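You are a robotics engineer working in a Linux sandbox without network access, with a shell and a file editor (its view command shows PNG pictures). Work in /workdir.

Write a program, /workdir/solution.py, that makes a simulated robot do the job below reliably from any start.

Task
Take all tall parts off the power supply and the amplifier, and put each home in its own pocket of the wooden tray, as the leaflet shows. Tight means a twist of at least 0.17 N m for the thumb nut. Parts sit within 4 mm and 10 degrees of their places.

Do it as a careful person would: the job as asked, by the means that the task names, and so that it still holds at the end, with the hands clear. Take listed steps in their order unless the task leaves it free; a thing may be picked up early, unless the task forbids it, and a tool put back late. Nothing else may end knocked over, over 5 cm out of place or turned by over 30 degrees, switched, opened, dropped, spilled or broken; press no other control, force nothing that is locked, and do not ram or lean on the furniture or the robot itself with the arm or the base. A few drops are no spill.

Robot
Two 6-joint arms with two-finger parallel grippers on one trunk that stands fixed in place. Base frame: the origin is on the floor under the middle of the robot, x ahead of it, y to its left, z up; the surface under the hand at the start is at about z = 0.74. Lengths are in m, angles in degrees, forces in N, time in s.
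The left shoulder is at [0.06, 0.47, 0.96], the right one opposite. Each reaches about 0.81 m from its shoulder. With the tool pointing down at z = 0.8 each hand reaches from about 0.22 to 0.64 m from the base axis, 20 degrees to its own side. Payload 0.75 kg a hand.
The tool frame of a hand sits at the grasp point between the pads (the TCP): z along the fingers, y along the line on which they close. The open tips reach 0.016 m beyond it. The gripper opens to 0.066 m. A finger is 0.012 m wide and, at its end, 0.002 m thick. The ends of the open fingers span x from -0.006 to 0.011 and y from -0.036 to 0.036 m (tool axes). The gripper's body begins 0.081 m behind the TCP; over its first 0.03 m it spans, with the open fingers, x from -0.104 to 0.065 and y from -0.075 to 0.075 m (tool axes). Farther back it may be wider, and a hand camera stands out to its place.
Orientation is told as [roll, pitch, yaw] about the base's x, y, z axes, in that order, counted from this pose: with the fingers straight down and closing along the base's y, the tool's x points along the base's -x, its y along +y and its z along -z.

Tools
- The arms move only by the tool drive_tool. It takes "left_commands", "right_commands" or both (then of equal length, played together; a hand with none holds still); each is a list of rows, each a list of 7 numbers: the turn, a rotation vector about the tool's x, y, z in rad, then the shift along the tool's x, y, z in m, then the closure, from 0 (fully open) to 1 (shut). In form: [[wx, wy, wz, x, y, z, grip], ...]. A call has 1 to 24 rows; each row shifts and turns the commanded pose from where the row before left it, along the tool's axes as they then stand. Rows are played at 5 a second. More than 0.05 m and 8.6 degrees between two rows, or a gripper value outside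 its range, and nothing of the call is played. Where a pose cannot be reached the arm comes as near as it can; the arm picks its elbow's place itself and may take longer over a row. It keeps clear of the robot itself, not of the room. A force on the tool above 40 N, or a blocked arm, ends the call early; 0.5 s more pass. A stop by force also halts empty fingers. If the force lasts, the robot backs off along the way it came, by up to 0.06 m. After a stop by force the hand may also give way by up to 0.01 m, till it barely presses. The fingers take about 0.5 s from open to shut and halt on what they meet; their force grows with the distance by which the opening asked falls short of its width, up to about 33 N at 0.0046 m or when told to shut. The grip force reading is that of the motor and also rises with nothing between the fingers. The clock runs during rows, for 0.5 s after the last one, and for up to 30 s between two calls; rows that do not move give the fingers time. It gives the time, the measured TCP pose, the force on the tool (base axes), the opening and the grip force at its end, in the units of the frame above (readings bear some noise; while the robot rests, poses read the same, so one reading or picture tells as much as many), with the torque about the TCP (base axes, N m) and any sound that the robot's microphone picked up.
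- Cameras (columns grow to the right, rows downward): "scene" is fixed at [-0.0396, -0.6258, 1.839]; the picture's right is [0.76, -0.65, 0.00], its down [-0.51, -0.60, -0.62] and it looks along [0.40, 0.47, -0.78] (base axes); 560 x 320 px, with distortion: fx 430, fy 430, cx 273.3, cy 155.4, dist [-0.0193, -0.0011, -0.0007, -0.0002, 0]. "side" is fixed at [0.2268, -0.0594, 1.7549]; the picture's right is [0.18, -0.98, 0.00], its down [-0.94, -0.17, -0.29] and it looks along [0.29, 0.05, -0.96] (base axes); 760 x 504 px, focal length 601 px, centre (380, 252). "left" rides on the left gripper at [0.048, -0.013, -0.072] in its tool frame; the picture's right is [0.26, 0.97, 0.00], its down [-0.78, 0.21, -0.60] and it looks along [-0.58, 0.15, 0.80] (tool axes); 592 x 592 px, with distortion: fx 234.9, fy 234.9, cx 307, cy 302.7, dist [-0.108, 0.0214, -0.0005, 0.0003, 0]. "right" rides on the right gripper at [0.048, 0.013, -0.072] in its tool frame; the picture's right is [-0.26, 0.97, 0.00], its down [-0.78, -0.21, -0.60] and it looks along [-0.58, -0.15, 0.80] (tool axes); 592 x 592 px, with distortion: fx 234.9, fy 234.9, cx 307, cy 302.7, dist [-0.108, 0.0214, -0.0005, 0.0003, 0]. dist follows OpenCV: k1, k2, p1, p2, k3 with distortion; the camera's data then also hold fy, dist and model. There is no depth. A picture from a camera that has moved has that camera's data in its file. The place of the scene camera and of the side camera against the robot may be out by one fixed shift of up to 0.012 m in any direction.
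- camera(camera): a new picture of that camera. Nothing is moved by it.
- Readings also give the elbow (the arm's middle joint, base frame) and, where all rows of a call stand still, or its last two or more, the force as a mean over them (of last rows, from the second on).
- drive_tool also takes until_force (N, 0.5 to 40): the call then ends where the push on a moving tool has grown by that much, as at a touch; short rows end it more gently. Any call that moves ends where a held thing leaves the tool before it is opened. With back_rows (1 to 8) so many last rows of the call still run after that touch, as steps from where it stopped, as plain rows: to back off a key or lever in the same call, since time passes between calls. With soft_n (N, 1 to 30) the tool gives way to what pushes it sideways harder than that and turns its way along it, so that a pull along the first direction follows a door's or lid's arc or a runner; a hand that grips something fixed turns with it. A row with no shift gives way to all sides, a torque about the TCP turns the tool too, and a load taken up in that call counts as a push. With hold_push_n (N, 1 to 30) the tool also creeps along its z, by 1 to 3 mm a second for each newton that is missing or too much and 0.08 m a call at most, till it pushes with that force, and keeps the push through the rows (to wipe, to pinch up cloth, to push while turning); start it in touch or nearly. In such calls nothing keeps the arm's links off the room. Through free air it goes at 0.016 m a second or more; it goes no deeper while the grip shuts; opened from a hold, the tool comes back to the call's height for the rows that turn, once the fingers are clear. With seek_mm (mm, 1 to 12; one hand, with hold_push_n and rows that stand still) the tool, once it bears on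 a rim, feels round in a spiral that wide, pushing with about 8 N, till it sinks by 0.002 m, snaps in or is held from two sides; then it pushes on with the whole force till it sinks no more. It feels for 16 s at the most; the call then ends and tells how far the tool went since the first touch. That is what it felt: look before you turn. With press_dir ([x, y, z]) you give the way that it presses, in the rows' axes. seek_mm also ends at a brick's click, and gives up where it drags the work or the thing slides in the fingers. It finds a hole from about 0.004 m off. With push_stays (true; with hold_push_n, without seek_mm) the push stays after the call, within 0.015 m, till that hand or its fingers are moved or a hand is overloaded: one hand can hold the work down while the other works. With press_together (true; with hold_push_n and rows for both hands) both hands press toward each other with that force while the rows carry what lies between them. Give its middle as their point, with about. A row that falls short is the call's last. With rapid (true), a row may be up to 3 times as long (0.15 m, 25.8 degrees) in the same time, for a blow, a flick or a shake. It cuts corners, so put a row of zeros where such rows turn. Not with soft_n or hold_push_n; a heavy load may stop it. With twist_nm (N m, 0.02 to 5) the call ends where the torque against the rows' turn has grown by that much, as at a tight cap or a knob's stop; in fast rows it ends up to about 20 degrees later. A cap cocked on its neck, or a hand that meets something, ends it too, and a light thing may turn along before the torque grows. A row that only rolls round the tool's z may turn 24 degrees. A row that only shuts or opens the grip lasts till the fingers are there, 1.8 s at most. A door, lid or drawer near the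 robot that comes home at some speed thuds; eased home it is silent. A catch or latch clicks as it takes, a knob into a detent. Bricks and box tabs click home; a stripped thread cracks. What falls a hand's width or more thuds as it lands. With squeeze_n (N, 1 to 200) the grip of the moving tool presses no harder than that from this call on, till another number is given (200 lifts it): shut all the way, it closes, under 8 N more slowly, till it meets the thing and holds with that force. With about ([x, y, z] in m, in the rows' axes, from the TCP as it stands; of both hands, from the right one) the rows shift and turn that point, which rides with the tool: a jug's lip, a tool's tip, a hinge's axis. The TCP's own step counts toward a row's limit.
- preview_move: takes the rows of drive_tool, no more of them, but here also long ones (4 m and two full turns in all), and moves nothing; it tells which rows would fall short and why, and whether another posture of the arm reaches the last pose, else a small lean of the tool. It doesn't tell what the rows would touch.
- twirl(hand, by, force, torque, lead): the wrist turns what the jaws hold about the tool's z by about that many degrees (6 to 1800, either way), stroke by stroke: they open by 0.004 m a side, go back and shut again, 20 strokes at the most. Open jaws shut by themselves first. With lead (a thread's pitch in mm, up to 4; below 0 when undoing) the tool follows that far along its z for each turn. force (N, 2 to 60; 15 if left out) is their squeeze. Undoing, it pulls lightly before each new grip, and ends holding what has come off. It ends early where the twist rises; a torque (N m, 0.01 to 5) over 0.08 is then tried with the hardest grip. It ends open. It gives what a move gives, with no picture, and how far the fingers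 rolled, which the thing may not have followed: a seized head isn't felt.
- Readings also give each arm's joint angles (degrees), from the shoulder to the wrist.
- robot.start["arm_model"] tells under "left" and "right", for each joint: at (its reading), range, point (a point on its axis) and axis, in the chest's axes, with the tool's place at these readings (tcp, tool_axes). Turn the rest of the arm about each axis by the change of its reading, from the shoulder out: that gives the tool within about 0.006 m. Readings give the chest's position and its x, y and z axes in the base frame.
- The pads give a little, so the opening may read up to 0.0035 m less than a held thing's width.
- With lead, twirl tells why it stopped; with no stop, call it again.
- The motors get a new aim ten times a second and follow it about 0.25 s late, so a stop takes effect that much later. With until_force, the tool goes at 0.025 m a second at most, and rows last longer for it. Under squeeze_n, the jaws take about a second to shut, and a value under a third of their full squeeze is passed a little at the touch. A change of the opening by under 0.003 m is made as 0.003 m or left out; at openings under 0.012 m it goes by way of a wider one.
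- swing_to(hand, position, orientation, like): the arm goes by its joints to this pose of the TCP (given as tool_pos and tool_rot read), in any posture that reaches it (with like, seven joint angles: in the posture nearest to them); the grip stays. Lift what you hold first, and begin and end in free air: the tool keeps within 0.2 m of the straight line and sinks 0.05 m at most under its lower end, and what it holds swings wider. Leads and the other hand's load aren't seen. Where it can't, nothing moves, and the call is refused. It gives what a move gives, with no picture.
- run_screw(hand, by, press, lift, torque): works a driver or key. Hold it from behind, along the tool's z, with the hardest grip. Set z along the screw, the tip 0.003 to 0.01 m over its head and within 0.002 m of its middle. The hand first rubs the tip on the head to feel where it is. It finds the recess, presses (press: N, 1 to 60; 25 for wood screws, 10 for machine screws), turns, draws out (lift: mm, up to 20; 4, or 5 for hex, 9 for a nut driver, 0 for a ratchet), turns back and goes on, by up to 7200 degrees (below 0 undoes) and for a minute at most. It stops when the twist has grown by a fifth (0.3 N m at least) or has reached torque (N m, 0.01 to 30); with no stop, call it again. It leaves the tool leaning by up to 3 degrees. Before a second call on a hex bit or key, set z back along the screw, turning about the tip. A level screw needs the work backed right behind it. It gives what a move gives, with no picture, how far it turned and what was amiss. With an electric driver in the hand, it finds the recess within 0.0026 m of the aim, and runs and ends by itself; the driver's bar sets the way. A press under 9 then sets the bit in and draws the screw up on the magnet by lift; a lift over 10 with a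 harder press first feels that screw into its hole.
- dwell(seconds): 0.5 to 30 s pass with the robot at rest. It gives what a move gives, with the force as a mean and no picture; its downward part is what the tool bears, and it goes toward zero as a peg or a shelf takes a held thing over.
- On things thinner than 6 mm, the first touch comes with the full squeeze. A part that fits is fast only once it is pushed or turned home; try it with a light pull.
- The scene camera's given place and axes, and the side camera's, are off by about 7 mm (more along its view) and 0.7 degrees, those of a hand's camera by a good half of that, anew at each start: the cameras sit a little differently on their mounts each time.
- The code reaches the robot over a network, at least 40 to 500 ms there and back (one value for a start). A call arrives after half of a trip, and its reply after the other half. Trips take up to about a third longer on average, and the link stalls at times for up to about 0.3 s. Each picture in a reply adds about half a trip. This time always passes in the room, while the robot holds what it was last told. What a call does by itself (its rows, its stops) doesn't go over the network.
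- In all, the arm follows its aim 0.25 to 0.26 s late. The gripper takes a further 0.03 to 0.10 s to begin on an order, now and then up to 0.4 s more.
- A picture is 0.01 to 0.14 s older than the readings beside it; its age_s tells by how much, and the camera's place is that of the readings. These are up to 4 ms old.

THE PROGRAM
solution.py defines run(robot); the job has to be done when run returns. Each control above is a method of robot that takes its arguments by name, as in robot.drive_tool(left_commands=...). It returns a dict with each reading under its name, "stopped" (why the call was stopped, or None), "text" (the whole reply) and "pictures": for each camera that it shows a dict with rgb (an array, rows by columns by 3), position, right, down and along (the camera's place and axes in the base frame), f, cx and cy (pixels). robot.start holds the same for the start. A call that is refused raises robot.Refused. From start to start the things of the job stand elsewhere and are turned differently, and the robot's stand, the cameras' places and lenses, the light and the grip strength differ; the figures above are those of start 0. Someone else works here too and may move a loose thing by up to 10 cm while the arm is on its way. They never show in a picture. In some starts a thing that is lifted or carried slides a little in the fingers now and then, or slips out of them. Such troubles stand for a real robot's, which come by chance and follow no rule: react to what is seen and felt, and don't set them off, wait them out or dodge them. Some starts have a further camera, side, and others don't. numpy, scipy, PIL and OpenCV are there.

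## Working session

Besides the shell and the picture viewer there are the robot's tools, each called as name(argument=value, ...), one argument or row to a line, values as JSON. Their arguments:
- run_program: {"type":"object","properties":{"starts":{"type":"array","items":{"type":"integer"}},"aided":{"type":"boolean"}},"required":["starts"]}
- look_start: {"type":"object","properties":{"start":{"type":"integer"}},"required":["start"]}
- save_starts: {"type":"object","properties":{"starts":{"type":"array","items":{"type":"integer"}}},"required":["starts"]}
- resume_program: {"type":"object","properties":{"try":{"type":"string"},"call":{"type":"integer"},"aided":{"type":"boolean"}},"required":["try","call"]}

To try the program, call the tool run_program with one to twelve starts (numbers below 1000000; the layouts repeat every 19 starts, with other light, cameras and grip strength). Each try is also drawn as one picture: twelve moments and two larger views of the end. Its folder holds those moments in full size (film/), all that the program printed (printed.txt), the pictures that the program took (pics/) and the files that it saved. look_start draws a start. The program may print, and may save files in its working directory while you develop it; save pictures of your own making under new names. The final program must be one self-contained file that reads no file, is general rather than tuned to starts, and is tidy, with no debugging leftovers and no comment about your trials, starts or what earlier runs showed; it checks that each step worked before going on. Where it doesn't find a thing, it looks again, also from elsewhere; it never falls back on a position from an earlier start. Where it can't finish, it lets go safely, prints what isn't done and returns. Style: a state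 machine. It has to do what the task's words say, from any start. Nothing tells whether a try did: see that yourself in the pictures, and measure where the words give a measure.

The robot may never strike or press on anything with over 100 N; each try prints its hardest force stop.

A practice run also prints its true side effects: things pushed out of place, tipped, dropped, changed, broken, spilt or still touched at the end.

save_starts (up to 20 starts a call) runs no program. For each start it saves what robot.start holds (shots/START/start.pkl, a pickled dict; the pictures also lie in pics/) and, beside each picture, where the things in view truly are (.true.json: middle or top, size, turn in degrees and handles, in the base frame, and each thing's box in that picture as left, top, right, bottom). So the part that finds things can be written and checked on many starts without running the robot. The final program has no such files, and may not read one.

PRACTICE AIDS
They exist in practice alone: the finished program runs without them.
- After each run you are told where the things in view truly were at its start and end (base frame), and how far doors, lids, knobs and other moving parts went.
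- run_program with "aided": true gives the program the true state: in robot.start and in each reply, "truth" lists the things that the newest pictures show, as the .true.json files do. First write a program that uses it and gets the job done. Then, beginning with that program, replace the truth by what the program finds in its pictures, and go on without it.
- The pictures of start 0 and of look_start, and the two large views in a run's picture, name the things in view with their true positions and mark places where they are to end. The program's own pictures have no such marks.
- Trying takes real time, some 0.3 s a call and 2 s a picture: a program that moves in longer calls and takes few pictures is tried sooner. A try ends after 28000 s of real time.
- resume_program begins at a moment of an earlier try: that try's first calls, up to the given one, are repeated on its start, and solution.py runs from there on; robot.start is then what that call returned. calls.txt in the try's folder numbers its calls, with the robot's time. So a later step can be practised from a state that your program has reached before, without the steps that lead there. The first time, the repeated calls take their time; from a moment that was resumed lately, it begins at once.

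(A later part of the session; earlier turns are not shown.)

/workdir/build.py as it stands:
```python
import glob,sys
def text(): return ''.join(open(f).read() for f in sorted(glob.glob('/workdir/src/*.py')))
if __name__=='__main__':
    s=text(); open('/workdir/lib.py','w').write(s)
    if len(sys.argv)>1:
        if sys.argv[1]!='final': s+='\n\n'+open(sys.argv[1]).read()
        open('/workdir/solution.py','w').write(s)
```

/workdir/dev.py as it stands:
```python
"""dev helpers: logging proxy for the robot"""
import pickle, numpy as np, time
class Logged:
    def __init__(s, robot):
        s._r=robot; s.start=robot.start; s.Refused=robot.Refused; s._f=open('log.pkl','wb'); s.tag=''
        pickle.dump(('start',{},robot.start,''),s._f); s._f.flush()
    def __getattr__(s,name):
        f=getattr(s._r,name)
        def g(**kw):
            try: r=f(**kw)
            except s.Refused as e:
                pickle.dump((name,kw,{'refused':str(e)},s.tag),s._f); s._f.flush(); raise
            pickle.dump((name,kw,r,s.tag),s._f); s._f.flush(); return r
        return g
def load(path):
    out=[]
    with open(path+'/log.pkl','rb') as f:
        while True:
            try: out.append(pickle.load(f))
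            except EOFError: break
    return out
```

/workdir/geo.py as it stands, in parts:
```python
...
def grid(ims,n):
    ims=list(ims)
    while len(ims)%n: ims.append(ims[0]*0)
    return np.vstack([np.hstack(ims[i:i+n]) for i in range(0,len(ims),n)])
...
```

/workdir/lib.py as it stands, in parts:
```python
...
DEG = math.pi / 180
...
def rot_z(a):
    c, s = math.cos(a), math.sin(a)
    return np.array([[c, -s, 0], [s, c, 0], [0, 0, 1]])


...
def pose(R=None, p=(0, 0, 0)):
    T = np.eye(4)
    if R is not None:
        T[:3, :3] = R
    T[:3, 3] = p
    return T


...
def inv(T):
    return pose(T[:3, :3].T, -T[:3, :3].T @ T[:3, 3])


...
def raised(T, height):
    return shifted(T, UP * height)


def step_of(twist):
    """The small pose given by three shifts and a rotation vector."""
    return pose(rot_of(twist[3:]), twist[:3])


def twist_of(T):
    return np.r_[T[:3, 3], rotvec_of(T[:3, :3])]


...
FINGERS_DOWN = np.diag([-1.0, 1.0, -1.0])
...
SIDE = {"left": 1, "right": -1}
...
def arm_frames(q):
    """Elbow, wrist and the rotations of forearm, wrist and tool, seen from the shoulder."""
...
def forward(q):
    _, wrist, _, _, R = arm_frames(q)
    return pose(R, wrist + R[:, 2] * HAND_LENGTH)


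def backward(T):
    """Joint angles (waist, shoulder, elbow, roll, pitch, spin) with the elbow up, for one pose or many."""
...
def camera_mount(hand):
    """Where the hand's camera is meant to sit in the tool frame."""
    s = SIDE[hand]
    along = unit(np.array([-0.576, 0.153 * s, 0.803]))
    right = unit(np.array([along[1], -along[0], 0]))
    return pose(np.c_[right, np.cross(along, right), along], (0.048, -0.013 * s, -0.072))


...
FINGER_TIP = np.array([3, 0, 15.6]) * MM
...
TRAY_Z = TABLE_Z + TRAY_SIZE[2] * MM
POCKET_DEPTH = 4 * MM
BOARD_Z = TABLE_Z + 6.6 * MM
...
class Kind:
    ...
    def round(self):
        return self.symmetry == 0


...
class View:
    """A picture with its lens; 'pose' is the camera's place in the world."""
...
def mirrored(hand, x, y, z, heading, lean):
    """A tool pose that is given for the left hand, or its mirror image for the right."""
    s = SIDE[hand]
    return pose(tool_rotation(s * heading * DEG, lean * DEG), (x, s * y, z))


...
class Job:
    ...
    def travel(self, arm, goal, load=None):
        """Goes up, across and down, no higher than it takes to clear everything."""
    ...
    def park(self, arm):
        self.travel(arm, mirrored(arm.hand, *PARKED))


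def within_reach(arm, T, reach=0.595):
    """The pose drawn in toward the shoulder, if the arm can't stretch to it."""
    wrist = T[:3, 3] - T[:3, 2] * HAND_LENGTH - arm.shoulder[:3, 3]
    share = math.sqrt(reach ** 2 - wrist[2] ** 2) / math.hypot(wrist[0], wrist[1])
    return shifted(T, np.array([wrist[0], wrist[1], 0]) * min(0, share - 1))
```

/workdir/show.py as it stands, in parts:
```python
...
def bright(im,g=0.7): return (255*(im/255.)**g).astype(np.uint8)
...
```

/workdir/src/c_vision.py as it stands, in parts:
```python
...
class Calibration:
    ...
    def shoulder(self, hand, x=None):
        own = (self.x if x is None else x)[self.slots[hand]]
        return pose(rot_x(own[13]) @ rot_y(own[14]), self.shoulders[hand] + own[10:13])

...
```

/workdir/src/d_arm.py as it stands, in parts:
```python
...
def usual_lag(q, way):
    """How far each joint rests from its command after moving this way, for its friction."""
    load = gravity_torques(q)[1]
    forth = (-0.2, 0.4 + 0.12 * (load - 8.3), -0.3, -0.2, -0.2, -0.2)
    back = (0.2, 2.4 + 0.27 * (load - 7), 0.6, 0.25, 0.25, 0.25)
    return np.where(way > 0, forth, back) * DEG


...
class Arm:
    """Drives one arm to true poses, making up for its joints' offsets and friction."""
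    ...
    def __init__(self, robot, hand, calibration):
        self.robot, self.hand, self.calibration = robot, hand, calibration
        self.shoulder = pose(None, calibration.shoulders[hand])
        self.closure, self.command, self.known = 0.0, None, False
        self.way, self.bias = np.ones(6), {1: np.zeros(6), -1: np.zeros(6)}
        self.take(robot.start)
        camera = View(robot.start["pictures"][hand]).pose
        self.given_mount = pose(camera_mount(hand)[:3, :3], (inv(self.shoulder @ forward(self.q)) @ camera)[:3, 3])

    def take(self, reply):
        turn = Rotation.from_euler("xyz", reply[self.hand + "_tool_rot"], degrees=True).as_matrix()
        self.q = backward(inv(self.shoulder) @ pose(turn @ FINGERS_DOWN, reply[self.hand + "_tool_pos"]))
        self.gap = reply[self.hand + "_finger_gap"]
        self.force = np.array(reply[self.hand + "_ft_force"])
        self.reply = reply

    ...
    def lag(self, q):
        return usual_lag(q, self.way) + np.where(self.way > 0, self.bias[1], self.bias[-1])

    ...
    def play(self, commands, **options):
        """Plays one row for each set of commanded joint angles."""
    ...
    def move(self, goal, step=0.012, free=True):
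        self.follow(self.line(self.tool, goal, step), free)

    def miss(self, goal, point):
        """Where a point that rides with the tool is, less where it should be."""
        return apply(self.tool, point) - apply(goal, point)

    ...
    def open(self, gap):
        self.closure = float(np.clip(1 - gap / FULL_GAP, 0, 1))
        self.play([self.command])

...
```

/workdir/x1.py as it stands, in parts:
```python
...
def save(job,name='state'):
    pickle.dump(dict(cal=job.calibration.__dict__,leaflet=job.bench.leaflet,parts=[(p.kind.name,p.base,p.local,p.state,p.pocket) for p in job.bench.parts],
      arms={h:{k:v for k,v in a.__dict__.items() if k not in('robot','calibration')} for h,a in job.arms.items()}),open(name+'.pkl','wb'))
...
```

```bash
cd /workdir; sed -i 's/POCKET_DEPTH = 4 \* MM/POCKET_DEPTH = 6 * MM/' src/b_models.py; python3 build.py; cat > trace.py <<'E'
from lib import *
from dev import load
def trace(run,hand):
    """list of dicts per call for one hand: commanded joints per row, measured joints at end"""
    L=load(run); st=L[0][2]; S=pose(None,(0.06,0.47*SIDE[hand],0.96))
    def rd(r): return pose(Rotation.from_euler('xyz',r[hand+'_tool_rot'],degrees=True).as_matrix()@FINGERS_DOWN,r[hand+'_tool_pos'])
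    given=pose(camera_mount(hand)[:3,:3],(inv(rd(st))@View(st['pictures'][hand]).pose)[:3,3])
    C=None; out=[]
    for i,(c,kw,r,tag) in enumerate(L):
        if 'refused' in r: continue
        if c=='swing_to' and kw['hand']==hand:
            C=pose(Rotation.from_euler('xyz',kw['orientation'],degrees=True).as_matrix()@FINGERS_DOWN,kw['position'])
            out.append(dict(i=i,kind='swing',rows=np.array([backward(inv(S)@C)]),q=backward(inv(S)@rd(r)),t=r['t'],r=r,tag=tag))
        elif c=='drive_tool' and hand+'_commands' in kw and C is not None:
            rows=[]
            for w in kw[hand+'_commands']: C=C@step_of(np.r_[w[3:6],w[:3]]); rows.append(backward(inv(S)@C))
            out.append(dict(i=i,kind='drive',rows=np.array(rows),q=backward(inv(S)@rd(r)),t=r['t'],r=r,tag=tag,kw=kw))
            if r['stopped']: C=None
        elif c=='camera' and kw['camera']==hand and C is not None:
            out.append(dict(i=i,kind='pic',rows=np.array([backward(inv(S)@C)]),q=backward(inv(S)@View(r['pictures'][hand]).pose@inv(given)),t=0,r=r,tag=tag))
        elif c=='dwell' and C is not None:
            out.append(dict(i=i,kind='dwell',rows=np.array([backward(inv(S)@C)]),q=backward(inv(S)@rd(r)),t=r['t'],r=r,tag=tag))
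    return out
if __name__=='__main__':
    import sys
    np.set_printoptions(linewidth=200,precision=2,suppress=True,floatmode='fixed')
    T=trace(sys.argv[1],sys.argv[2]); a,b=int(sys.argv[3]),int(sys.argv[4])
    for p,d in list(zip(T,T[1:]))[a:b]:
        print(d['i'],d['kind'][:3],len(d['rows']),'dc',(d['rows'][-1]-p['rows'][-1])[[0,1,2,4]]/DEG,'dq',(d['q']-p['q'])[[0,1,2,4]]/DEG,'e',(d['q']-d['rows'][-1])/DEG)
E
python3 trace.py runs/006_start0 right 21 75
```

```text
44 pic 1 dc [0.00 0.00 0.00 0.00] dq [ 0.03  0.33 -0.26 -0.05] e [-0.16  0.39  0.82 -0.08 -0.27 -0.17]
45 dri 4 dc [ 0.04  2.76  2.87 -4.52] dq [ 0.11  2.72  1.97 -3.82] e [-0.09  0.35 -0.07  0.09  0.42 -0.14]
46 dri 4 dc [ 0.02  1.31  0.18 -2.01] dq [ 0.06  1.35  0.30 -2.25] e [-0.06  0.38  0.05  0.26  0.18  0.00]
47 dri 2 dc [-0.11 -2.59 -1.22  0.00] dq [-0.00 -0.44 -0.30 -0.27] e [ 0.04  2.53  0.97  0.03 -0.09 -0.07]
48 dri 2 dc [-0.10  2.56  1.10  0.55] dq [0.03 0.19 0.07 0.34] e [ 0.18  0.16 -0.05 -0.16 -0.30  0.10]
49 dri 2 dc [-0.13  0.23  0.08 -0.00] dq [-0.15  0.13  0.46 -0.09] e [ 0.15  0.06  0.33 -0.04 -0.39  0.08]
50 dri 2 dc [ 0.00  0.09 -1.03  0.01] dq [-0.02  0.29 -0.46  0.07] e [ 0.13  0.26  0.90 -0.05 -0.33 -0.04]
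51 pic 1 dc [0.00 0.00 0.00 0.00] dq [-0.02 -0.06  0.06 -0.08] e [ 0.11  0.20  0.96 -0.08 -0.41 -0.14]
52 dri 2 dc [0.00 0.00 0.00 0.00] dq [ 0.01  0.11 -0.16  0.22] e [ 0.12  0.31  0.80  0.07 -0.18 -0.22]
53 pic 1 dc [0.00 0.00 0.00 0.00] dq [-0.01 -0.05  0.08 -0.11] e [ 0.11  0.27  0.88  0.01 -0.30 -0.26]
54 dri 2 dc [-0.00 -2.70 -0.09  0.51] dq [ 0.02 -0.25 -0.19  0.42] e [ 0.13  2.72  0.78 -0.05 -0.38  0.16]
55 dri 3 dc [-0.05 -0.64  0.00  0.76] dq [-0.11 -0.71 -0.06  0.97] e [ 0.07  2.65  0.72 -0.05 -0.18  0.35]
56 dri 4 dc [ 0.26 -1.04 -0.36  1.29] dq [ 0.05 -1.10 -0.37  0.97] e [-0.14  2.59  0.70 -0.05 -0.50 -0.10]
57 dri 6 dc [ 0.00 -2.43 -0.90  3.36] dq [-0.04 -2.62 -0.42  3.14] e [-0.18  2.40  1.18  0.05 -0.71 -0.27]
58 pic 1 dc [0.00 0.00 0.00 0.00] dq [ 0.02 -0.10  0.14 -0.12] e [-0.15  2.30  1.32 -0.04 -0.83 -0.27]
59 dri 8 dc [ 18.39  17.35 -26.70  11.51] dq [ 18.31  15.41 -26.99  12.45] e [-0.23  0.36  1.03  0.03  0.11 -0.13]
60 pic 1 dc [0.00 0.00 0.00 0.00] dq [ 0.07 -0.15  0.31 -0.48] e [-0.16  0.20  1.34  0.00 -0.37 -0.20]
61 dri 3 dc [ 0.11  1.59  0.13 -2.26] dq [ 0.03  1.97 -0.37 -1.58] e [-0.25  0.58  0.84  0.03  0.31 -0.15]
62 dri 3 dc [ 0.04  0.47  0.21 -0.99] dq [ 0.02  0.13 -0.09 -1.53] e [-0.26  0.23  0.55  0.01 -0.23  0.09]
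63 dri 2 dc [0.02 0.35 0.37 0.54] dq [ 0.05  0.61 -0.17  0.36] e [-0.23  0.49  0.01  0.02 -0.41 -0.15]
64 dri 2 dc [-0.41 -2.61  0.52  0.00] dq [-0.29 -0.24  0.80  0.04] e [-0.11  2.86  0.29  0.03 -0.37 -0.14]
65 dri 2 dc [ 0.38 -0.02 -0.78  0.00] dq [ 0.11 -0.03 -0.00  0.03] e [-0.38  2.85  1.07  0.03 -0.33 -0.13]
66 dri 2 dc [ 0.12 -0.00 -0.20 -0.00] dq [ 0.26 -0.10 -0.68  0.38] e [-0.23  2.75  0.59  0.02  0.04 -0.06]
67 pic 1 dc [0.00 0.00 0.00 0.00] dq [-0.02 -0.11  0.08 -0.07] e [-0.25  2.64  0.67  0.03 -0.03 -0.23]
68 dri 6 dc [-0.27  3.12  0.91 -1.23] dq [ 0.00  1.00  0.26 -1.05] e [ 0.02  0.52  0.02 -0.08  0.15 -0.19]
69 dri 3 dc [-0.02  0.28  0.06 -0.34] dq [-0.08  0.22  0.28 -0.50] e [-0.05  0.46  0.24  0.03 -0.01 -0.21]
70 dri 3 dc [ 0.00  0.28  0.01 -0.33] dq [-0.01  0.02 -0.04  0.02] e [-0.05  0.20  0.19  0.03  0.34 -0.22]
71 pic 1 dc [0.00 0.00 0.00 0.00] dq [-0.01 -0.17  0.34 -0.24] e [-0.07  0.02  0.53 -0.05  0.10 -0.26]
72 dri 1 dc [0.00 0.00 0.00 0.00] dq [ 0.01  0.22 -0.46  0.31] e [-0.06  0.24  0.08  0.03  0.40 -0.22]
73 dri 7 dc [-0.02 -6.56 -2.29  6.58] dq [-0.03 -4.13 -1.23  5.66] e [-0.06  2.68  1.14  0.02 -0.52 -0.21]
74 pic 1 dc [0.00 0.00 0.00 0.00] dq [ 0.02 -0.19  0.31 -0.18] e [-0.05  2.49  1.46 -0.08 -0.70 -0.25]
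75 dri 6 dc [-12.63 -10.66  22.25 -20.64] dq [-12.53 -10.21  20.23 -19.53] e [ 0.05  2.94 -0.57  0.26  0.41 -0.57]
76 pic 1 dc [0.00 0.00 0.00 0.00] dq [ 0.00  0.00  0.11 -0.20] e [ 0.05  2.95 -0.46  0.11  0.21 -0.46]
77 dri 4 dc [-0.09  4.91  1.76 -4.03] dq [-0.10  2.35  1.84 -3.94] e [ 0.04  0.38 -0.38  0.22  0.30 -0.40]
78 dri 4 dc [-0.00  1.56  0.21 -1.87] dq [-0.09  1.66  0.41 -1.88] e [-0.06  0.48 -0.18  0.45  0.29 -0.62]
79 dri 2 dc [ 0.29 -2.58 -1.48  0.00] dq [ 0.07 -0.22 -0.59 -0.24] e [-0.28  2.85  0.70  0.23  0.05 -0.56]
80 dri 2 dc [0.02 2.48 1.29 0.65] dq [0.16 0.01 0.35 0.41] e [-0.13  0.38 -0.23  0.15 -0.19 -0.23]
81 dri 2 dc [-0.31  0.11  0.00 -0.67] dq [-0.05  0.34  0.09 -0.01] e [ 0.13  0.61 -0.14  0.06  0.47  0.06]
82 dri 2 dc [-0.07 -2.47 -0.94 -0.09] dq [-0.07 -0.15 -0.47 -0.09] e [0.13 2.92 0.34 0.01 0.47 0.15]
83 pic 1 dc [0.00 0.00 0.00 0.00] dq [-0.05 -0.17  0.04 -0.28] e [ 0.08  2.76  0.38 -0.08  0.19  0.09]
84 dri 2 dc [0.00 0.00 0.00 0.00] dq [-0.03 -0.16 -0.05 -0.02] e [ 0.05  2.59  0.33 -0.01  0.16  0.07]
85 pic 1 dc [0.00 0.00 0.00 0.00] dq [ 0.05 -0.03  0.00  0.02] e [ 0.11  2.57  0.33 -0.09  0.18  0.10]
86 dri 2 dc [ 0.00 -0.77 -0.11  0.99] dq [-0.03 -0.21 -0.18  0.84] e [ 0.07  3.13  0.27 -0.03  0.03  0.08]
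87 dri 3 dc [ 0.26 -0.61 -0.00  0.74] dq [-0.04 -0.84 -0.22  0.84] e [-0.22  2.89  0.05  0.07  0.13 -0.08]
88 dri 3 dc [-0.01 -0.98 -0.39  1.25] dq [ 0.03 -1.00  0.20  0.99] e [-0.18  2.87  0.64  0.18 -0.13 -0.07]
89 dri 7 dc [ 0.00 -2.29 -0.97  3.27] dq [ 0.02 -2.24 -1.09  3.33] e [-0.16  2.92  0.52  0.32 -0.07 -0.18]
90 pic 1 dc [0.00 0.00 0.00 0.00] dq [-0.01 -0.16  0.06 -0.09] e [-0.17  2.75  0.58  0.07 -0.16 -0.19]
91 dri 8 dc [ 17.69  12.72 -17.76   8.46] dq [ 17.68  10.78 -18.15   9.40] e [-0.17  0.81  0.20 -0.04  0.78 -0.02]
92 pic 1 dc [0.00 0.00 0.00 0.00] dq [ 0.04 -0.09  0.18 -0.23] e [-0.14  0.72  0.38 -0.11  0.55 -0.05]
93 dri 3 dc [ 0.00  1.43  0.40 -2.47] dq [-0.00  1.54 -0.08 -2.65] e [-0.14  0.83 -0.11  0.14  0.37 -0.10]
94 dri 4 dc [-0.00  0.69  0.49 -0.87] dq [ 0.02  0.21  0.62 -1.20] e [-0.11  0.35  0.03  0.19  0.05 -0.06]
95 dri 2 dc [-0.27  0.48 -0.46  0.80] dq [-0.09  0.44  0.00  0.28] e [ 0.07  0.31  0.49  0.00 -0.47 -0.14]
96 dri 2 dc [ 0.30  0.04 -0.10  0.06] dq [-0.00  0.19  0.00  0.17] e [-0.23  0.46  0.59 -0.15 -0.36 -0.14]
97 dri 2 dc [ 0.05 -2.80 -0.10  0.00] dq [-0.00  0.11 -0.87  0.87] e [-0.29  3.36 -0.17  0.10  0.52 -0.14]
```

```bash
cd /workdir; cat > t.py <<'E'
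from lib import *
from dev import load
np.set_printoptions(linewidth=200,precision=2,suppress=True,floatmode='fixed')
U=np.array([1e3,1e3,1e3,1/DEG,1/DEG,1/DEG])
L=load('runs/006_start0'); hand='right'; S=pose(None,(0.06,0.47*SIDE[hand],0.96)); s=-SIDE[hand]
def rd(r): return pose(Rotation.from_euler('xyz',r[hand+'_tool_rot'],degrees=True).as_matrix()@FINGERS_DOWN,r[hand+'_tool_pos'])
def jq(r): a=np.array(r[hand+'_joint angles'])*DEG; return np.array([s*a[0],a[1],a[3],s*a[4],a[5],s*a[6]])
n=0
for i in range(1,len(L)):
    c,kw,r,_=L[i]; p=L[i-1][2]
    if c=='camera' and kw['camera']==hand and hand+'_tool_pos' in p:
        C=View(r['pictures'][hand]).pose@inv(camera_mount(hand)); J=S@forward(jq(p))
        print(i,'cam-tool',twist_of(inv(rd(p))@C)*U,'fk-tool',twist_of(inv(rd(p))@J)*U,'elbow',(np.array(p[hand+'_elbow'])-S[:3,3]-arm_frames(jq(p))[0])*1e3); n+=1
        if n>24: break
print(L[52][2]['text'])
for i in range(4,40):
    r=L[i][2]
    if 'right_tool_pos' in r and 'left_commands' in L[i][1]: print(r['right_tool_pos'],r['right_tool_rot'],r['right_joint angles'])
E
python3 t.py
```

```text
25 cam-tool [ 0.09 -0.54  0.72  0.04 -0.10 -0.08] fk-tool [ 0.05 -0.17 -0.26  0.01  0.04 -0.10] elbow [-0.06  0.29  0.16]
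27 cam-tool [ 0.98 -1.09  0.17 -0.06 -0.12 -0.27] fk-tool [-0.36  0.45  0.46 -0.07  0.06 -0.06] elbow [-0.24  0.05 -0.23]
29 cam-tool [ 0.32 -1.06 -0.14  0.03 -0.21 -0.09] fk-tool [-0.76  0.23 -0.56 -0.03 -0.05 -0.07] elbow [-0.63 -0.33  0.20]
31 cam-tool [-0.65 -1.85  0.20  0.11 -0.06  0.08] fk-tool [ 0.56 -0.06  0.23  0.00  0.14  0.01] elbow [-0.09 -0.40 -0.30]
33 cam-tool [ 1.02 -0.80 -0.51  0.03 -0.08 -0.27] fk-tool [ 0.19 -0.10 -0.11 -0.02  0.00 -0.03] elbow [-0.15 -0.01 -0.34]
35 cam-tool [ 0.10 -1.84 -0.09 -0.02 -0.16  0.05] fk-tool [-0.24  0.01 -0.01 -0.02  0.08 -0.06] elbow [ 0.37 -0.14 -0.21]
37 cam-tool [-1.16 -1.12  1.70 -0.06  0.05 -0.15] fk-tool [ 0.47  0.32  0.00 -0.05  0.11 -0.06] elbow [-0.13 -0.17  0.31]
39 cam-tool [ 1.49 -0.74  0.21  0.10 -0.04 -0.32] fk-tool [ 0.45  0.22  0.46 -0.09  0.09  0.03] elbow [ 0.29 -0.15 -0.08]
41 cam-tool [-1.36 -0.32  0.63 -0.04 -0.19  0.08] fk-tool [ 0.44 -0.03  0.53 -0.01  0.03  0.02] elbow [ 0.01  0.10 -0.08]
44 cam-tool [-1.18 -1.23  1.82  0.03  0.02 -0.20] fk-tool [-0.27  0.44  0.42  0.03  0.10 -0.16] elbow [-0.46 -0.27  0.62]
51 cam-tool [-0.28 -1.64 -0.01  0.03 -0.07 -0.09] fk-tool [ 0.08  0.28  0.32 -0.04  0.10 -0.08] elbow [-0.41 -0.17 -0.48]
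53 cam-tool [-0.25 -1.61  0.18  0.05 -0.08 -0.06] fk-tool [ 0.09  0.07 -0.11  0.06  0.10 -0.08] elbow [ 0.49 -0.27 -0.28]
58 cam-tool [-0.06 -1.41  0.03  0.07 -0.08 -0.06] fk-tool [ 0.23  0.01  0.37  0.04  0.10 -0.01] elbow [ 0.14  0.40 -0.06]
60 cam-tool [-0.71 -0.79  0.29  0.03 -0.32 -0.15] fk-tool [ 0.23  0.06  0.07 -0.06  0.11  0.04] elbow [ 0.35 -0.15  0.21]
67 cam-tool [-0.39 -1.53 -0.48 -0.01 -0.11 -0.14] fk-tool [-0.32 -0.48 -0.24 -0.07  0.00 -0.04] elbow [ 0.34  0.16 -0.60]
71 cam-tool [ 0.22 -1.75  0.22  0.07 -0.07 -0.05] fk-tool [ 0.27  0.20  0.15  0.03  0.10 -0.06] elbow [ 0.35 -0.51 -0.19]
74 cam-tool [ 0.23 -1.52 -0.02  0.09 -0.06 -0.08] fk-tool [-0.06  0.54  0.14  0.02  0.10 -0.10] elbow [ 0.34  0.02 -0.48]
76 cam-tool [-0.33 -1.70  0.71  0.08 -0.13  0.01] fk-tool [ 0.04 -0.28 -0.03  0.04  0.07  0.06] elbow [-0.17  0.46  0.12]
83 cam-tool [-1.84 -1.57 -1.04 -0.08 -0.40 -0.06] fk-tool [-0.16  0.59 -0.18 -0.02 -0.01 -0.13] elbow [-0.41 -0.07  0.25]
85 cam-tool [-0.20 -1.06 -0.03  0.04 -0.03 -0.07] fk-tool [ 0.30  0.30  0.11  0.02  0.12 -0.01] elbow [ 0.40 -0.24 -0.06]
90 cam-tool [-1.05 -1.95 -0.98  0.12 -0.26 -0.14] fk-tool [ 0.04 -0.12  0.18  0.04  0.10 -0.10] elbow [-0.51 -0.44 -0.36]
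92 cam-tool [-0.22 -1.12  0.15 -0.05 -0.14 -0.10] fk-tool [ 0.42 -0.10 -0.08  0.03  0.06 -0.14] elbow [ 0.03 -0.15  0.01]
98 cam-tool [-0.41 -1.38 -0.14 -0.01 -0.13 -0.07] fk-tool [ 0.82  0.25  0.21 -0.00  0.09 -0.04] elbow [0.31 0.03 0.23]
102 cam-tool [-0.27 -1.54  0.39 -0.03 -0.15 -0.05] fk-tool [ 0.30  0.39 -0.09 -0.11 -0.02 -0.08] elbow [-0.53  0.35  0.40]
105 cam-tool [-0.61 -1.53 -0.03 -0.01 -0.15 -0.04] fk-tool [ 0.22  0.18 -0.33 -0.04  0.00 -0.05] elbow [ 0.66  0.45 -0.11]
t: 101.4
left_tool_pos: [0.3246, 0.4259, 0.9604]
left_tool_rot: [2.0, -14.6, -1.9]
left_ft_force: [1.5, -0.7, -0.8]
left_mean force: [1.54, -0.38, -0.7]
left_torque: [0.03, 0.01, -0.01]
left_finger_gap: 0.0659
left_grip_force: 0.0
left_joint angles: [13.0, -22.7, 0.0, 133.4, -5.7, 55.5, 14.0]
left_elbow: [0.001, 0.4841, 1.2601]
right_tool_pos: [0.5288, -0.345, 0.7822]
right_tool_rot: [0.4, 0.7, 15.2]
right_ft_force: [-12.3, -2.7, 2.1]
right_mean force: [-11.5, -2.42, 2.34]
right_torque: [0.15, -0.3, -0.05]
right_finger_gap: 0.0209
right_grip_force: 16.9
right_joint angles: [14.8, 40.3, 0.0, 83.8, 0.4, 56.7, -0.7]
right_elbow: [0.292, -0.4091, 1.15]
right joints allow a turn about the tool's z of: [170.0, -170.0]
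chest position: [-0.0001, -0.0, 0.9601]
chest axes: [[1.0, 0.0, 0.0], [0.0, 1.0, 0.0], [0.0, 0.0, 1.0]]
heard: pop
[0.3264, -0.4215, 0.9568] [-0.5, -14.4, 0.3] [12.9, -21.9, 0.0, 133.5, -4.4, 54.6, 14.7]
[0.3259, -0.4217, 0.9565] [-0.5, -14.4, 0.3] [12.9, -22.0, 0.0, 133.6, -4.4, 54.5, 14.7]
[0.3255, -0.4219, 0.9565] [-0.5, -14.4, 0.3] [12.9, -22.0, 0.0, 133.7, -4.4, 54.5, 14.8]
[0.3253, -0.422, 0.9565] [-0.5, -14.5, 0.3] [12.9, -22.1, 0.0, 133.7, -4.4, 54.5, 14.8]
[0.3252, -0.4221, 0.9566] [-0.5, -14.5, 0.3] [12.9, -22.2, 0.0, 133.8, -4.4, 54.4, 14.8]
[0.3252, -0.4222, 0.9567] [-0.5, -14.6, 0.3] [12.9, -22.2, 0.0, 133.8, -4.4, 54.4, 14.8]
[0.3252, -0.4222, 0.9568] [-0.5, -14.6, 0.3] [12.9, -22.2, 0.0, 133.8, -4.4, 54.4, 14.8]
[0.3252, -0.4222, 0.957] [-0.5, -14.7, 0.3] [12.9, -22.3, 0.0, 133.8, -4.4, 54.4, 14.8]
[0.3253, -0.4223, 0.957] [-0.5, -14.7, 0.2] [12.9, -22.3, 0.0, 133.8, -4.5, 54.4, 14.8]
[0.3253, -0.4223, 0.9571] [-0.5, -14.7, 0.2] [12.9, -22.4, 0.0, 133.8, -4.5, 54.4, 14.8]
```

```bash
cd /workdir; cat > t.py <<'E'
from trace import *
np.set_printoptions(linewidth=200,precision=2,suppress=True,floatmode='fixed')
L=load('runs/006_start0')
for i,(c,kw,r,_) in enumerate(L):
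    if 'heard' in r.get('text',''): print(i,r['t'],r['text'].split('heard')[-1][:40],[k for k in r if 'hear' in k or 'sound' in k], {k:np.round(np.array(v)[-1],4).tolist() for k,v in kw.items() if 'comm' in k})
T=trace('runs/005_start7','left')
for p,d in list(zip(T,T[1:]))[16:42]:
    print(d['i'],d['kind'][:3],'dc',(d['rows'][-1]-p['rows'][-1])[:3]/DEG,'e',(d['q']-d['rows'][-1])/DEG,d['r']['left_joint angles'])
E
python3 t.py
```

```text
52 101.4 : pop ['heard'] {'right_commands': [0.0, 0.0, 0.0, 0.0, 0.0, 0.0, 1.0]}
84 142.8 : pop ['heard'] {'right_commands': [0.0, 0.0, 0.0, 0.0, 0.0, 0.0, 1.0]}
115 183.5 : pop ['heard'] {'right_commands': [0.0, 0.0, 0.0, 0.0, 0.0, 0.0, 1.0]}
34 dri dc [ 0.06  0.00 -0.00] e [ 0.12  0.41  0.69 -0.17  0.39 -0.31] [45.5, 41.3, 0.0, 75.4, -2.6, 44.9, 7.5]
35 dri dc [ 0.06 -0.00  0.00] e [ 0.05  0.39  0.71 -0.15  0.30 -0.33] [45.5, 41.3, 0.0, 75.4, -2.6, 44.9, 7.5]
36 dri dc [ 0.06  0.00 -0.00] e [ 0.01  0.41  0.64 -0.25  0.34 -0.05] [45.5, 41.3, 0.0, 75.3, -2.6, 44.9, 7.4]
37 dri dc [0.06 0.00 0.00] e [-0.07  0.43  0.62 -0.12  0.24 -0.07] [45.5, 41.4, 0.0, 75.3, -2.6, 44.8, 7.3]
38 dri dc [ 0.06 -0.00  0.00] e [-0.12  0.45  0.60 -0.13  0.25 -0.06] [45.5, 41.4, 0.0, 75.3, -2.6, 44.8, 7.3]
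39 dri dc [ 0.06  0.00 -0.00] e [-0.14  0.52  0.45 -0.20  0.31  0.13] [45.4, 41.4, 0.0, 75.3, -2.6, 44.8, 7.1]
40 dri dc [0.06 0.00 0.00] e [-0.13  0.55  0.40 -0.23  0.33  0.21] [45.4, 41.4, 0.0, 75.3, -2.6, 44.8, 7.0]
41 dri dc [0.06 0.00 0.00] e [-0.12  0.52  0.44 -0.12  0.34  0.20] [45.3, 41.4, 0.0, 75.3, -2.6, 44.8, 6.9]
42 dri dc [0.06 0.00 0.00] e [-0.10  0.55  0.45 -0.15  0.30  0.30] [45.2, 41.4, 0.0, 75.2, -2.5, 44.7, 6.8]
43 dri dc [ 0.06 -0.00  0.00] e [-0.13  0.52  0.50  0.13  0.20 -0.16] [45.2, 41.4, 0.0, 75.2, -2.9, 44.7, 7.4]
44 dri dc [-0.06  0.00 -0.00] e [-0.08  0.55  0.47  0.18  0.20 -0.29] [45.2, 41.5, 0.0, 75.2, -2.9, 44.7, 7.5]
45 dri dc [-0.06  0.00  0.00] e [-0.01  0.56  0.44  0.17  0.22 -0.28] [45.2, 41.5, 0.0, 75.2, -2.9, 44.7, 7.6]
46 dri dc [-0.06  0.00  0.00] e [ 0.04  0.57  0.44  0.22  0.21 -0.42] [45.2, 41.5, 0.0, 75.2, -3.0, 44.7, 7.7]
47 dri dc [-0.06  0.00  0.00] e [ 0.09  0.56  0.51  0.02  0.03 -0.10] [45.2, 41.5, 0.0, 75.2, -2.8, 44.6, 7.4]
48 dri dc [-0.06 -0.00  0.00] e [ 0.15  0.57  0.55 -0.15 -0.13  0.12] [45.2, 41.5, 0.0, 75.3, -2.7, 44.4, 7.2]
49 dri dc [-0.06  0.00 -0.00] e [ 0.19  0.57  0.61 -0.14 -0.19  0.09] [45.2, 41.5, 0.0, 75.3, -2.7, 44.4, 7.2]
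50 dri dc [-0.06  0.00 -0.00] e [ 0.20  0.59  0.63 -0.16 -0.23  0.15] [45.3, 41.5, 0.0, 75.3, -2.7, 44.4, 7.2]
51 dri dc [-0.06 -0.00  0.00] e [ 0.25  0.64  0.56 -0.17 -0.11  0.15] [45.3, 41.5, 0.0, 75.3, -2.7, 44.4, 7.2]
52 dri dc [-0.06  0.00 -0.00] e [ 0.29  0.63  0.62 -0.16 -0.16  0.13] [45.3, 41.5, 0.0, 75.4, -2.7, 44.3, 7.2]
53 dri dc [-0.06 -0.00  0.00] e [ 0.17  0.65  0.59 -0.08 -0.15 -0.11] [45.5, 41.5, 0.0, 75.4, -2.7, 44.3, 7.4]
54 dri dc [-0.06  0.00 -0.00] e [ 0.16  0.65  0.62  0.00 -0.16 -0.04] [45.6, 41.6, 0.0, 75.4, -2.7, 44.3, 7.3]
55 dri dc [-0.06  0.00  0.00] e [ 0.17  0.63  0.64  0.03 -0.16 -0.11] [45.6, 41.6, 0.0, 75.4, -2.7, 44.3, 7.3]
56 dri dc [-0.06  0.00  0.00] e [ 0.16  0.60  0.75 -0.03 -0.24  0.05] [45.7, 41.6, 0.0, 75.4, -2.8, 44.3, 7.3]
57 dri dc [-0.06  0.00  0.00] e [ 0.07  0.70  0.57  0.16 -0.05 -0.22] [45.8, 41.6, 0.0, 75.4, -2.8, 44.3, 7.4]
58 dri dc [-0.00  0.10 -0.00] e [ 0.04  0.59  0.62  0.18 -0.09 -0.27] [45.9, 41.6, 0.0, 75.4, -2.9, 44.3, 7.4]
59 dri dc [0.00 0.10 0.00] e [ 0.03  0.53  0.60  0.18 -0.11 -0.28] [45.9, 41.6, 0.0, 75.5, -2.9, 44.3, 7.4]
```

View /workdir/runs/006_start0/film.png

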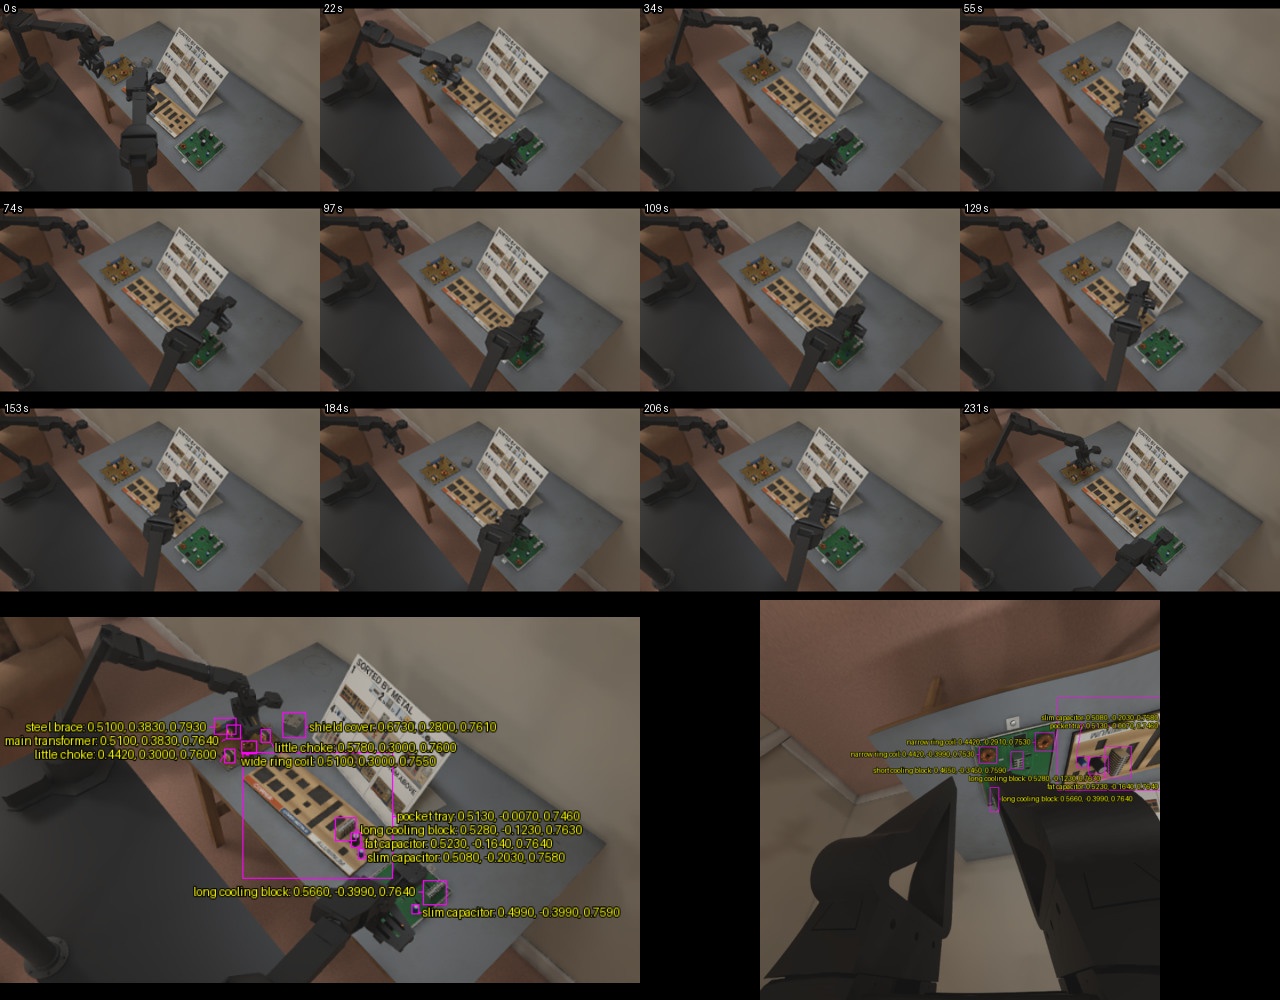

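```bash
cd /workdir
python3 - <<'E'
p='/workdir/src/d_arm.py'; s=open(p).read()
s=s.replace('''        self.given_mount = pose(camera_mount(hand)[:3, :3], (inv(self.shoulder @ forward(self.q)) @ camera)[:3, 3])
''','''        self.given_mount = inv(self.shoulder @ forward(self.q)) @ camera
''')
open(p,'w').write(s)
E
cat > x2.py <<'E'
import sys,pickle,time
sys.path.insert(0,'/workdir')
from dev import Logged
SMALL=np.array([1,0,0,1,1,1],bool)
def follow(self,path,free=True):
    mode=self.mode
    commands, command, reached, moved = [], self.command, self.q, np.zeros(6, bool)
    far=np.abs(path[-1]-self.q)>0.8*DEG
    def centre(q): return q-(usual_lag(q,np.ones(6))+usual_lag(q,-np.ones(6))+self.bias[1]+self.bias[-1])/2
    for q in path:
        moving = np.abs(q - reached) > self.AT_REST
        self.way = np.where(moving, np.sign(q - reached), self.way)
        if not commands:
            commands.append(np.where(moving&(~SMALL|(mode=='A')), reached - self.lag(reached), command))
        command = np.where(moving, q - self.lag(q), command)
        if mode=='D': command=np.where(SMALL&~far,centre(q),command)
        reached, moved = np.where(moving, q, reached), moved | moving
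        commands.append(command)
    edge=command
    if mode=='A': commands+=[command]*2
    elif mode in 'BD': commands+=[command,command,np.where(SMALL,centre(q),command)]
    elif mode=='C': commands+=[command,command,command,centre(q)]
    self.play(commands)
    surprise = np.clip(self.q - edge - self.lag(self.q), -0.5 * DEG, 0.5 * DEG)
    for way in (1, -1):
        self.bias[way] += surprise * np.array([.3,.6,.4,.1,.1,.1]) * (moved & (self.way == way)&(far|~SMALL))
Arm.follow=follow
def run(robot):
    robot=Logged(robot); job=Job(robot); arm=job.arms['left']; arm.mode='A'
    job.arms['right'].mode='A'; job.park(job.arms['right']); job.park(arm)
    res={}
    rng=np.random.default_rng(1)
    targets=[]
    for k in range(10):
        if k%2: targets.append(mirrored('left',rng.uniform(.42,.56),rng.uniform(.29,.4),.86,rng.uniform(-60,60),0))
        else: targets.append(within_reach(arm,mirrored('left',rng.uniform(.45,.52),rng.uniform(.02,.18),.83,rng.uniform(-60,0),rng.uniform(0,30)),.585))
    for mode in 'AABCD':
        arm.mode=mode; robot.tag=mode; out=[]
        for T in targets:
            row=[]
            job.travel(arm,raised(T,.04)); row.append(arm.miss(raised(T,.04),FINGER_TIP))
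            for z,st in ((.02,.008),(.008,.004),(0,.003)):
                arm.move(raised(T,z),st); row.append(arm.miss(raised(T,z),FINGER_TIP))
            arm.take(robot.dwell(seconds=1.5)); row.append(arm.miss(T,FINGER_TIP))
            arm.move(raised(T,.05)); row.append(arm.miss(raised(T,.05),FINGER_TIP))
            w=T[:3,3]-arm.shoulder[:3,3]; out.append(np.array(row)@rot_z(math.atan2(w[1],w[0]))*1e3)
        out=np.array(out); print(mode,'bias',np.round(arm.bias[1]/DEG,2),np.round(arm.bias[-1]/DEG,2))
        for k in range(6): print('  mean',np.round(out[:,k].mean(0),1),'sd',np.round(out[:,k].std(0),1),'max',np.round(np.abs(out[:,k]).max(0),1))
E
python3 build.py x2.py; python3 -c "import solution"
```

```text
(no output)
```

run_program(
  starts=[0],
)

```text
start 0: the program ran to its end; ended at 760 s after 304 calls; force stops 0; side effects: none; picture: runs/007_start0/film.png
truly, at the start (base frame, m): pocket tray middle [0.513, -0.007, 0.746], turned -88.0 degrees; main transformer middle [0.51, 0.383, 0.764], turned -90.0 degrees; little choke middle [0.578, 0.3, 0.76], turned -90.0 degrees; little choke middle [0.442, 0.3, 0.76], turned -90.0 degrees; wide ring coil middle [0.51, 0.3, 0.755], turned -90.0 degrees; narrow ring coil middle [0.442, -0.291, 0.753], turned -90.0 degrees; narrow ring coil middle [0.442, -0.399, 0.753], turned -90.0 degrees; long cooling block middle [0.566, -0.291, 0.764], turned -90.0 degrees; long cooling block middle [0.566, -0.399, 0.764], turned -90.0 degrees; short cooling block middle [0.465, -0.345, 0.759], turned -90.0 degrees; fat capacitor middle [0.58, -0.345, 0.765], turned -90.0 degrees; fat capacitor middle [0.526, -0.345, 0.765], turned -90.0 degrees; slim capacitor middle [0.499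, -0.291, 0.759], turned -90.0 degrees; slim capacitor middle [0.499, -0.399, 0.759], turned -90.0 degrees; shield cover middle [0.673, 0.28, 0.761], turned 110.0 degrees; steel brace middle [0.51, 0.383, 0.793], turned -90.0 degrees
truly, at the end (base frame, m): pocket tray middle [0.513, -0.007, 0.746], turned -88.0 degrees; main transformer middle [0.51, 0.383, 0.764], turned -90.0 degrees; little choke middle [0.578, 0.3, 0.76], turned -90.0 degrees; little choke middle [0.442, 0.3, 0.76], turned -90.0 degrees; wide ring coil middle [0.51, 0.3, 0.755], turned -90.0 degrees; narrow ring coil middle [0.442, -0.291, 0.753], turned -90.0 degrees; narrow ring coil middle [0.442, -0.399, 0.753], turned -90.0 degrees; long cooling block middle [0.566, -0.291, 0.764], turned -90.0 degrees; long cooling block middle [0.566, -0.399, 0.764], turned -90.0 degrees; short cooling block middle [0.465, -0.345, 0.759], turned -90.0 degrees; fat capacitor middle [0.58, -0.345, 0.765], turned -90.0 degrees; fat capacitor middle [0.526, -0.345, 0.765], turned -90.0 degrees; slim capacitor middle [0.499, -0.291, 0.759], turned -90.0 degrees; slim capacitor middle [0.499, -0.399, 0.759], turned -90.0 degrees; shield cover middle [0.673, 0.28, 0.761], turned 110.0 degrees; steel brace middle [0.51, 0.383, 0.793], turned -90.0 degrees
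A bias [-0.02 -0.14  0.37  0.06 -0.06 -0.06] [-0.11 -0.13  0.48 -0.08 -0.15 -0.14]
  mean [-0.1 -0.2  0. ] sd [1.7 1.4 1.6] max [3.7 3.7 3. ]
  mean [0.2 0.1 0.1] sd [0.8 0.7 0.7] max [1.4 1.7 1.4]
  mean [ 0.1  0.2 -0.1] sd [0.7 0.5 1. ] max [1.2 1.3 2.5]
  mean [-0.2  0.1 -0.4] sd [0.8 0.4 0.8] max [1.7 0.6 2. ]
  mean [-0.8 -0.  -1.3] sd [0.8 0.4 0.8] max [2.4 0.7 3. ]
  mean [-0.2 -0.1 -0.8] sd [0.9 0.8 0.7] max [1.9 1.8 1.9]
A bias [ 0.08 -0.35  0.7   0.01 -0.05 -0.09] [-0.03 -0.22  0.32 -0.12 -0.15 -0.13]
  mean [-0.   0.3 -0.2] sd [0.9 0.9 1.5] max [1.5 1.7 2.3]
  mean [ 0.5 -0.   0.7] sd [0.7 0.6 0.6] max [1.7 1.1 1.7]
  mean [0.2 0.2 0.2] sd [0.6 0.6 0.4] max [1.5 1.1 0.8]
  mean [-0.   0.1 -0.1] sd [0.6 0.5 0.8] max [1.1 0.7 1.4]
  mean [-0.5  0.1 -0.9] sd [0.6 0.5 0.7] max [1.5 0.8 2. ]
  mean [-0.8 -0.5 -1. ] sd [0.7 0.7 1.6] max [1.8 1.9 3. ]
B bias [ 0.06 -0.17  0.58 -0.14 -0.   -0.02] [ 0.03 -0.4   0.35 -0.19 -0.14 -0.04]
  mean [-0.3 -0.   0.1] sd [1.1 1.2 1.1] max [3.3 2.3 2.9]
  mean [-0.1  0.2 -0.5] sd [1.  0.6 0.9] max [1.5 1.4 2.6]
  mean [ 0.1 -0.4 -0.3] sd [0.8 0.7 0.9] max [1.5 1.7 2. ]
  mean [0.1 0.  0.3] sd [0.4 0.3 0.6] max [0.7 0.8 1.2]
  mean [-0.5  0.1 -0.6] sd [0.4 0.4 0.5] max [1.2 1.1 1.7]
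  mean [-0.   0.   0.3] sd [1.  0.3 0.8] max [1.9 0.5 1.9]
C bias [ 0.11 -0.13  0.27 -0.17  0.11 -0.06] [ 0.08 -0.12  0.2  -0.16  0.39  0.02]
  mean [-0.6  0.1  0.7] sd [0.8 1.2 1.1] max [2.4 2.2 2.7]
  mean [ 0.  -0.4  0. ] sd [0.6 0.8 0.8] max [1.1 1.4 1.4]
  mean [-0.5  0.   0.2] sd [0.7 0.8 0.6] max [1.4 1.2 0.9]
  mean [-0.4  0.1 -0.5] sd [0.8 0.8 0.6] max [1.6 2.3 1.2]
  mean [-0.2  0.  -0.3] sd [0.8 0.8 0.6] max [1.4 2.2 1. ]
  mean [-0.5  0.  -0.7] sd [1.1 0.6 1. ] max [2.1 1.2 2. ]
D bias [ 0.12 -0.21  0.42 -0.24  0.24  0.1 ] [-0.   -0.22  0.03 -0.33  0.1  -0.01]
  mean [ 0.1 -0.5  0.6] sd [1.  1.1 1. ] max [2.1 2.6 2.2]
  mean [ 0.1 -0.1 -0.6] sd [0.6 0.9 1.4] max [1.3 1.5 2.2]
  mean [ 0.6 -0.1  0.1] sd [1.2 0.8 1.2] max [2.1 1.3 2.3]
  mean [ 0.1 -0.  -0.2] sd [0.7 0.7 1. ] max [1.7 1.2 1.4]
  mean [-0.4 -0.  -0.8] sd [0.7 0.6 0.9] max [1.3 1.1 2.1]
  mean [-0.2  0.2  0.4] sd [0.5 0.7 0.6] max [1.1 1.4 1.2]
```

```bash
cd /workdir; cat > t.py <<'E'
from show import *
from dev import load
L=load('runs/006_start0')
P=[(i,r['pictures'][kw['camera']]['rgb']) for i,(c,kw,r,_) in enumerate(L) if c=='camera']
sel=[p for i,p in P if i in (53,67,71,85,98,102)]+[p for i,p in P[-2:]]
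print([i for i,p in P])
geo.save('a',geo.grid([cv2.resize(bright(p[100:420,150:470]),None,fx=1.4,fy=1.4,interpolation=cv2.INTER_CUBIC) for p in sel],4))
print(L[-1][2]['text'])
E
python3 t.py
```

```text
[6, 8, 10, 12, 14, 16, 18, 20, 22, 25, 27, 29, 31, 33, 35, 37, 39, 41, 44, 51, 53, 58, 60, 67, 71, 74, 76, 83, 85, 90, 92, 98, 102, 105, 107, 114, 116, 121, 123, 126, 130, 133, 136, 143, 145]
t: 230.9
left_tool_pos: [0.5104, 0.301, 0.7926]
left_tool_rot: [2.1, 2.2, -17.6]
left_ft_force: [3.6, -1.7, 1.2]
left_torque: [0.11, 0.26, 0.01]
left_finger_gap: 0.0
left_grip_force: 25.6
left_joint angles: [21.4, 39.4, 0.0, 83.2, -2.3, 59.7, 4.9]
left_elbow: [0.2801, 0.3838, 1.1539]
right_tool_pos: [0.3238, -0.4214, 0.9546]
right_tool_rot: [0.0, -14.2, 0.3]
right_ft_force: [-0.2, -1.6, -0.6]
right_torque: [0.09, -0.1, 0.0]
right_finger_gap: 0.0209
right_grip_force: 0.1
right_joint angles: [12.8, -22.2, 0.0, 134.1, -3.8, 54.3, 14.3]
right_elbow: [0.003, -0.483, 1.2601]
left joints allow a turn about the tool's z of: [180.0, -170.0]
chest position: [-0.0001, -0.0, 0.9601]
chest axes: [[1.0, 0.0, 0.0], [0.0, 1.0, 0.0], [0.0, 0.0, 1.0]]
stopped in row 5 (left hand): the held thing left the tool; the commanded pose is now the measured one
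```

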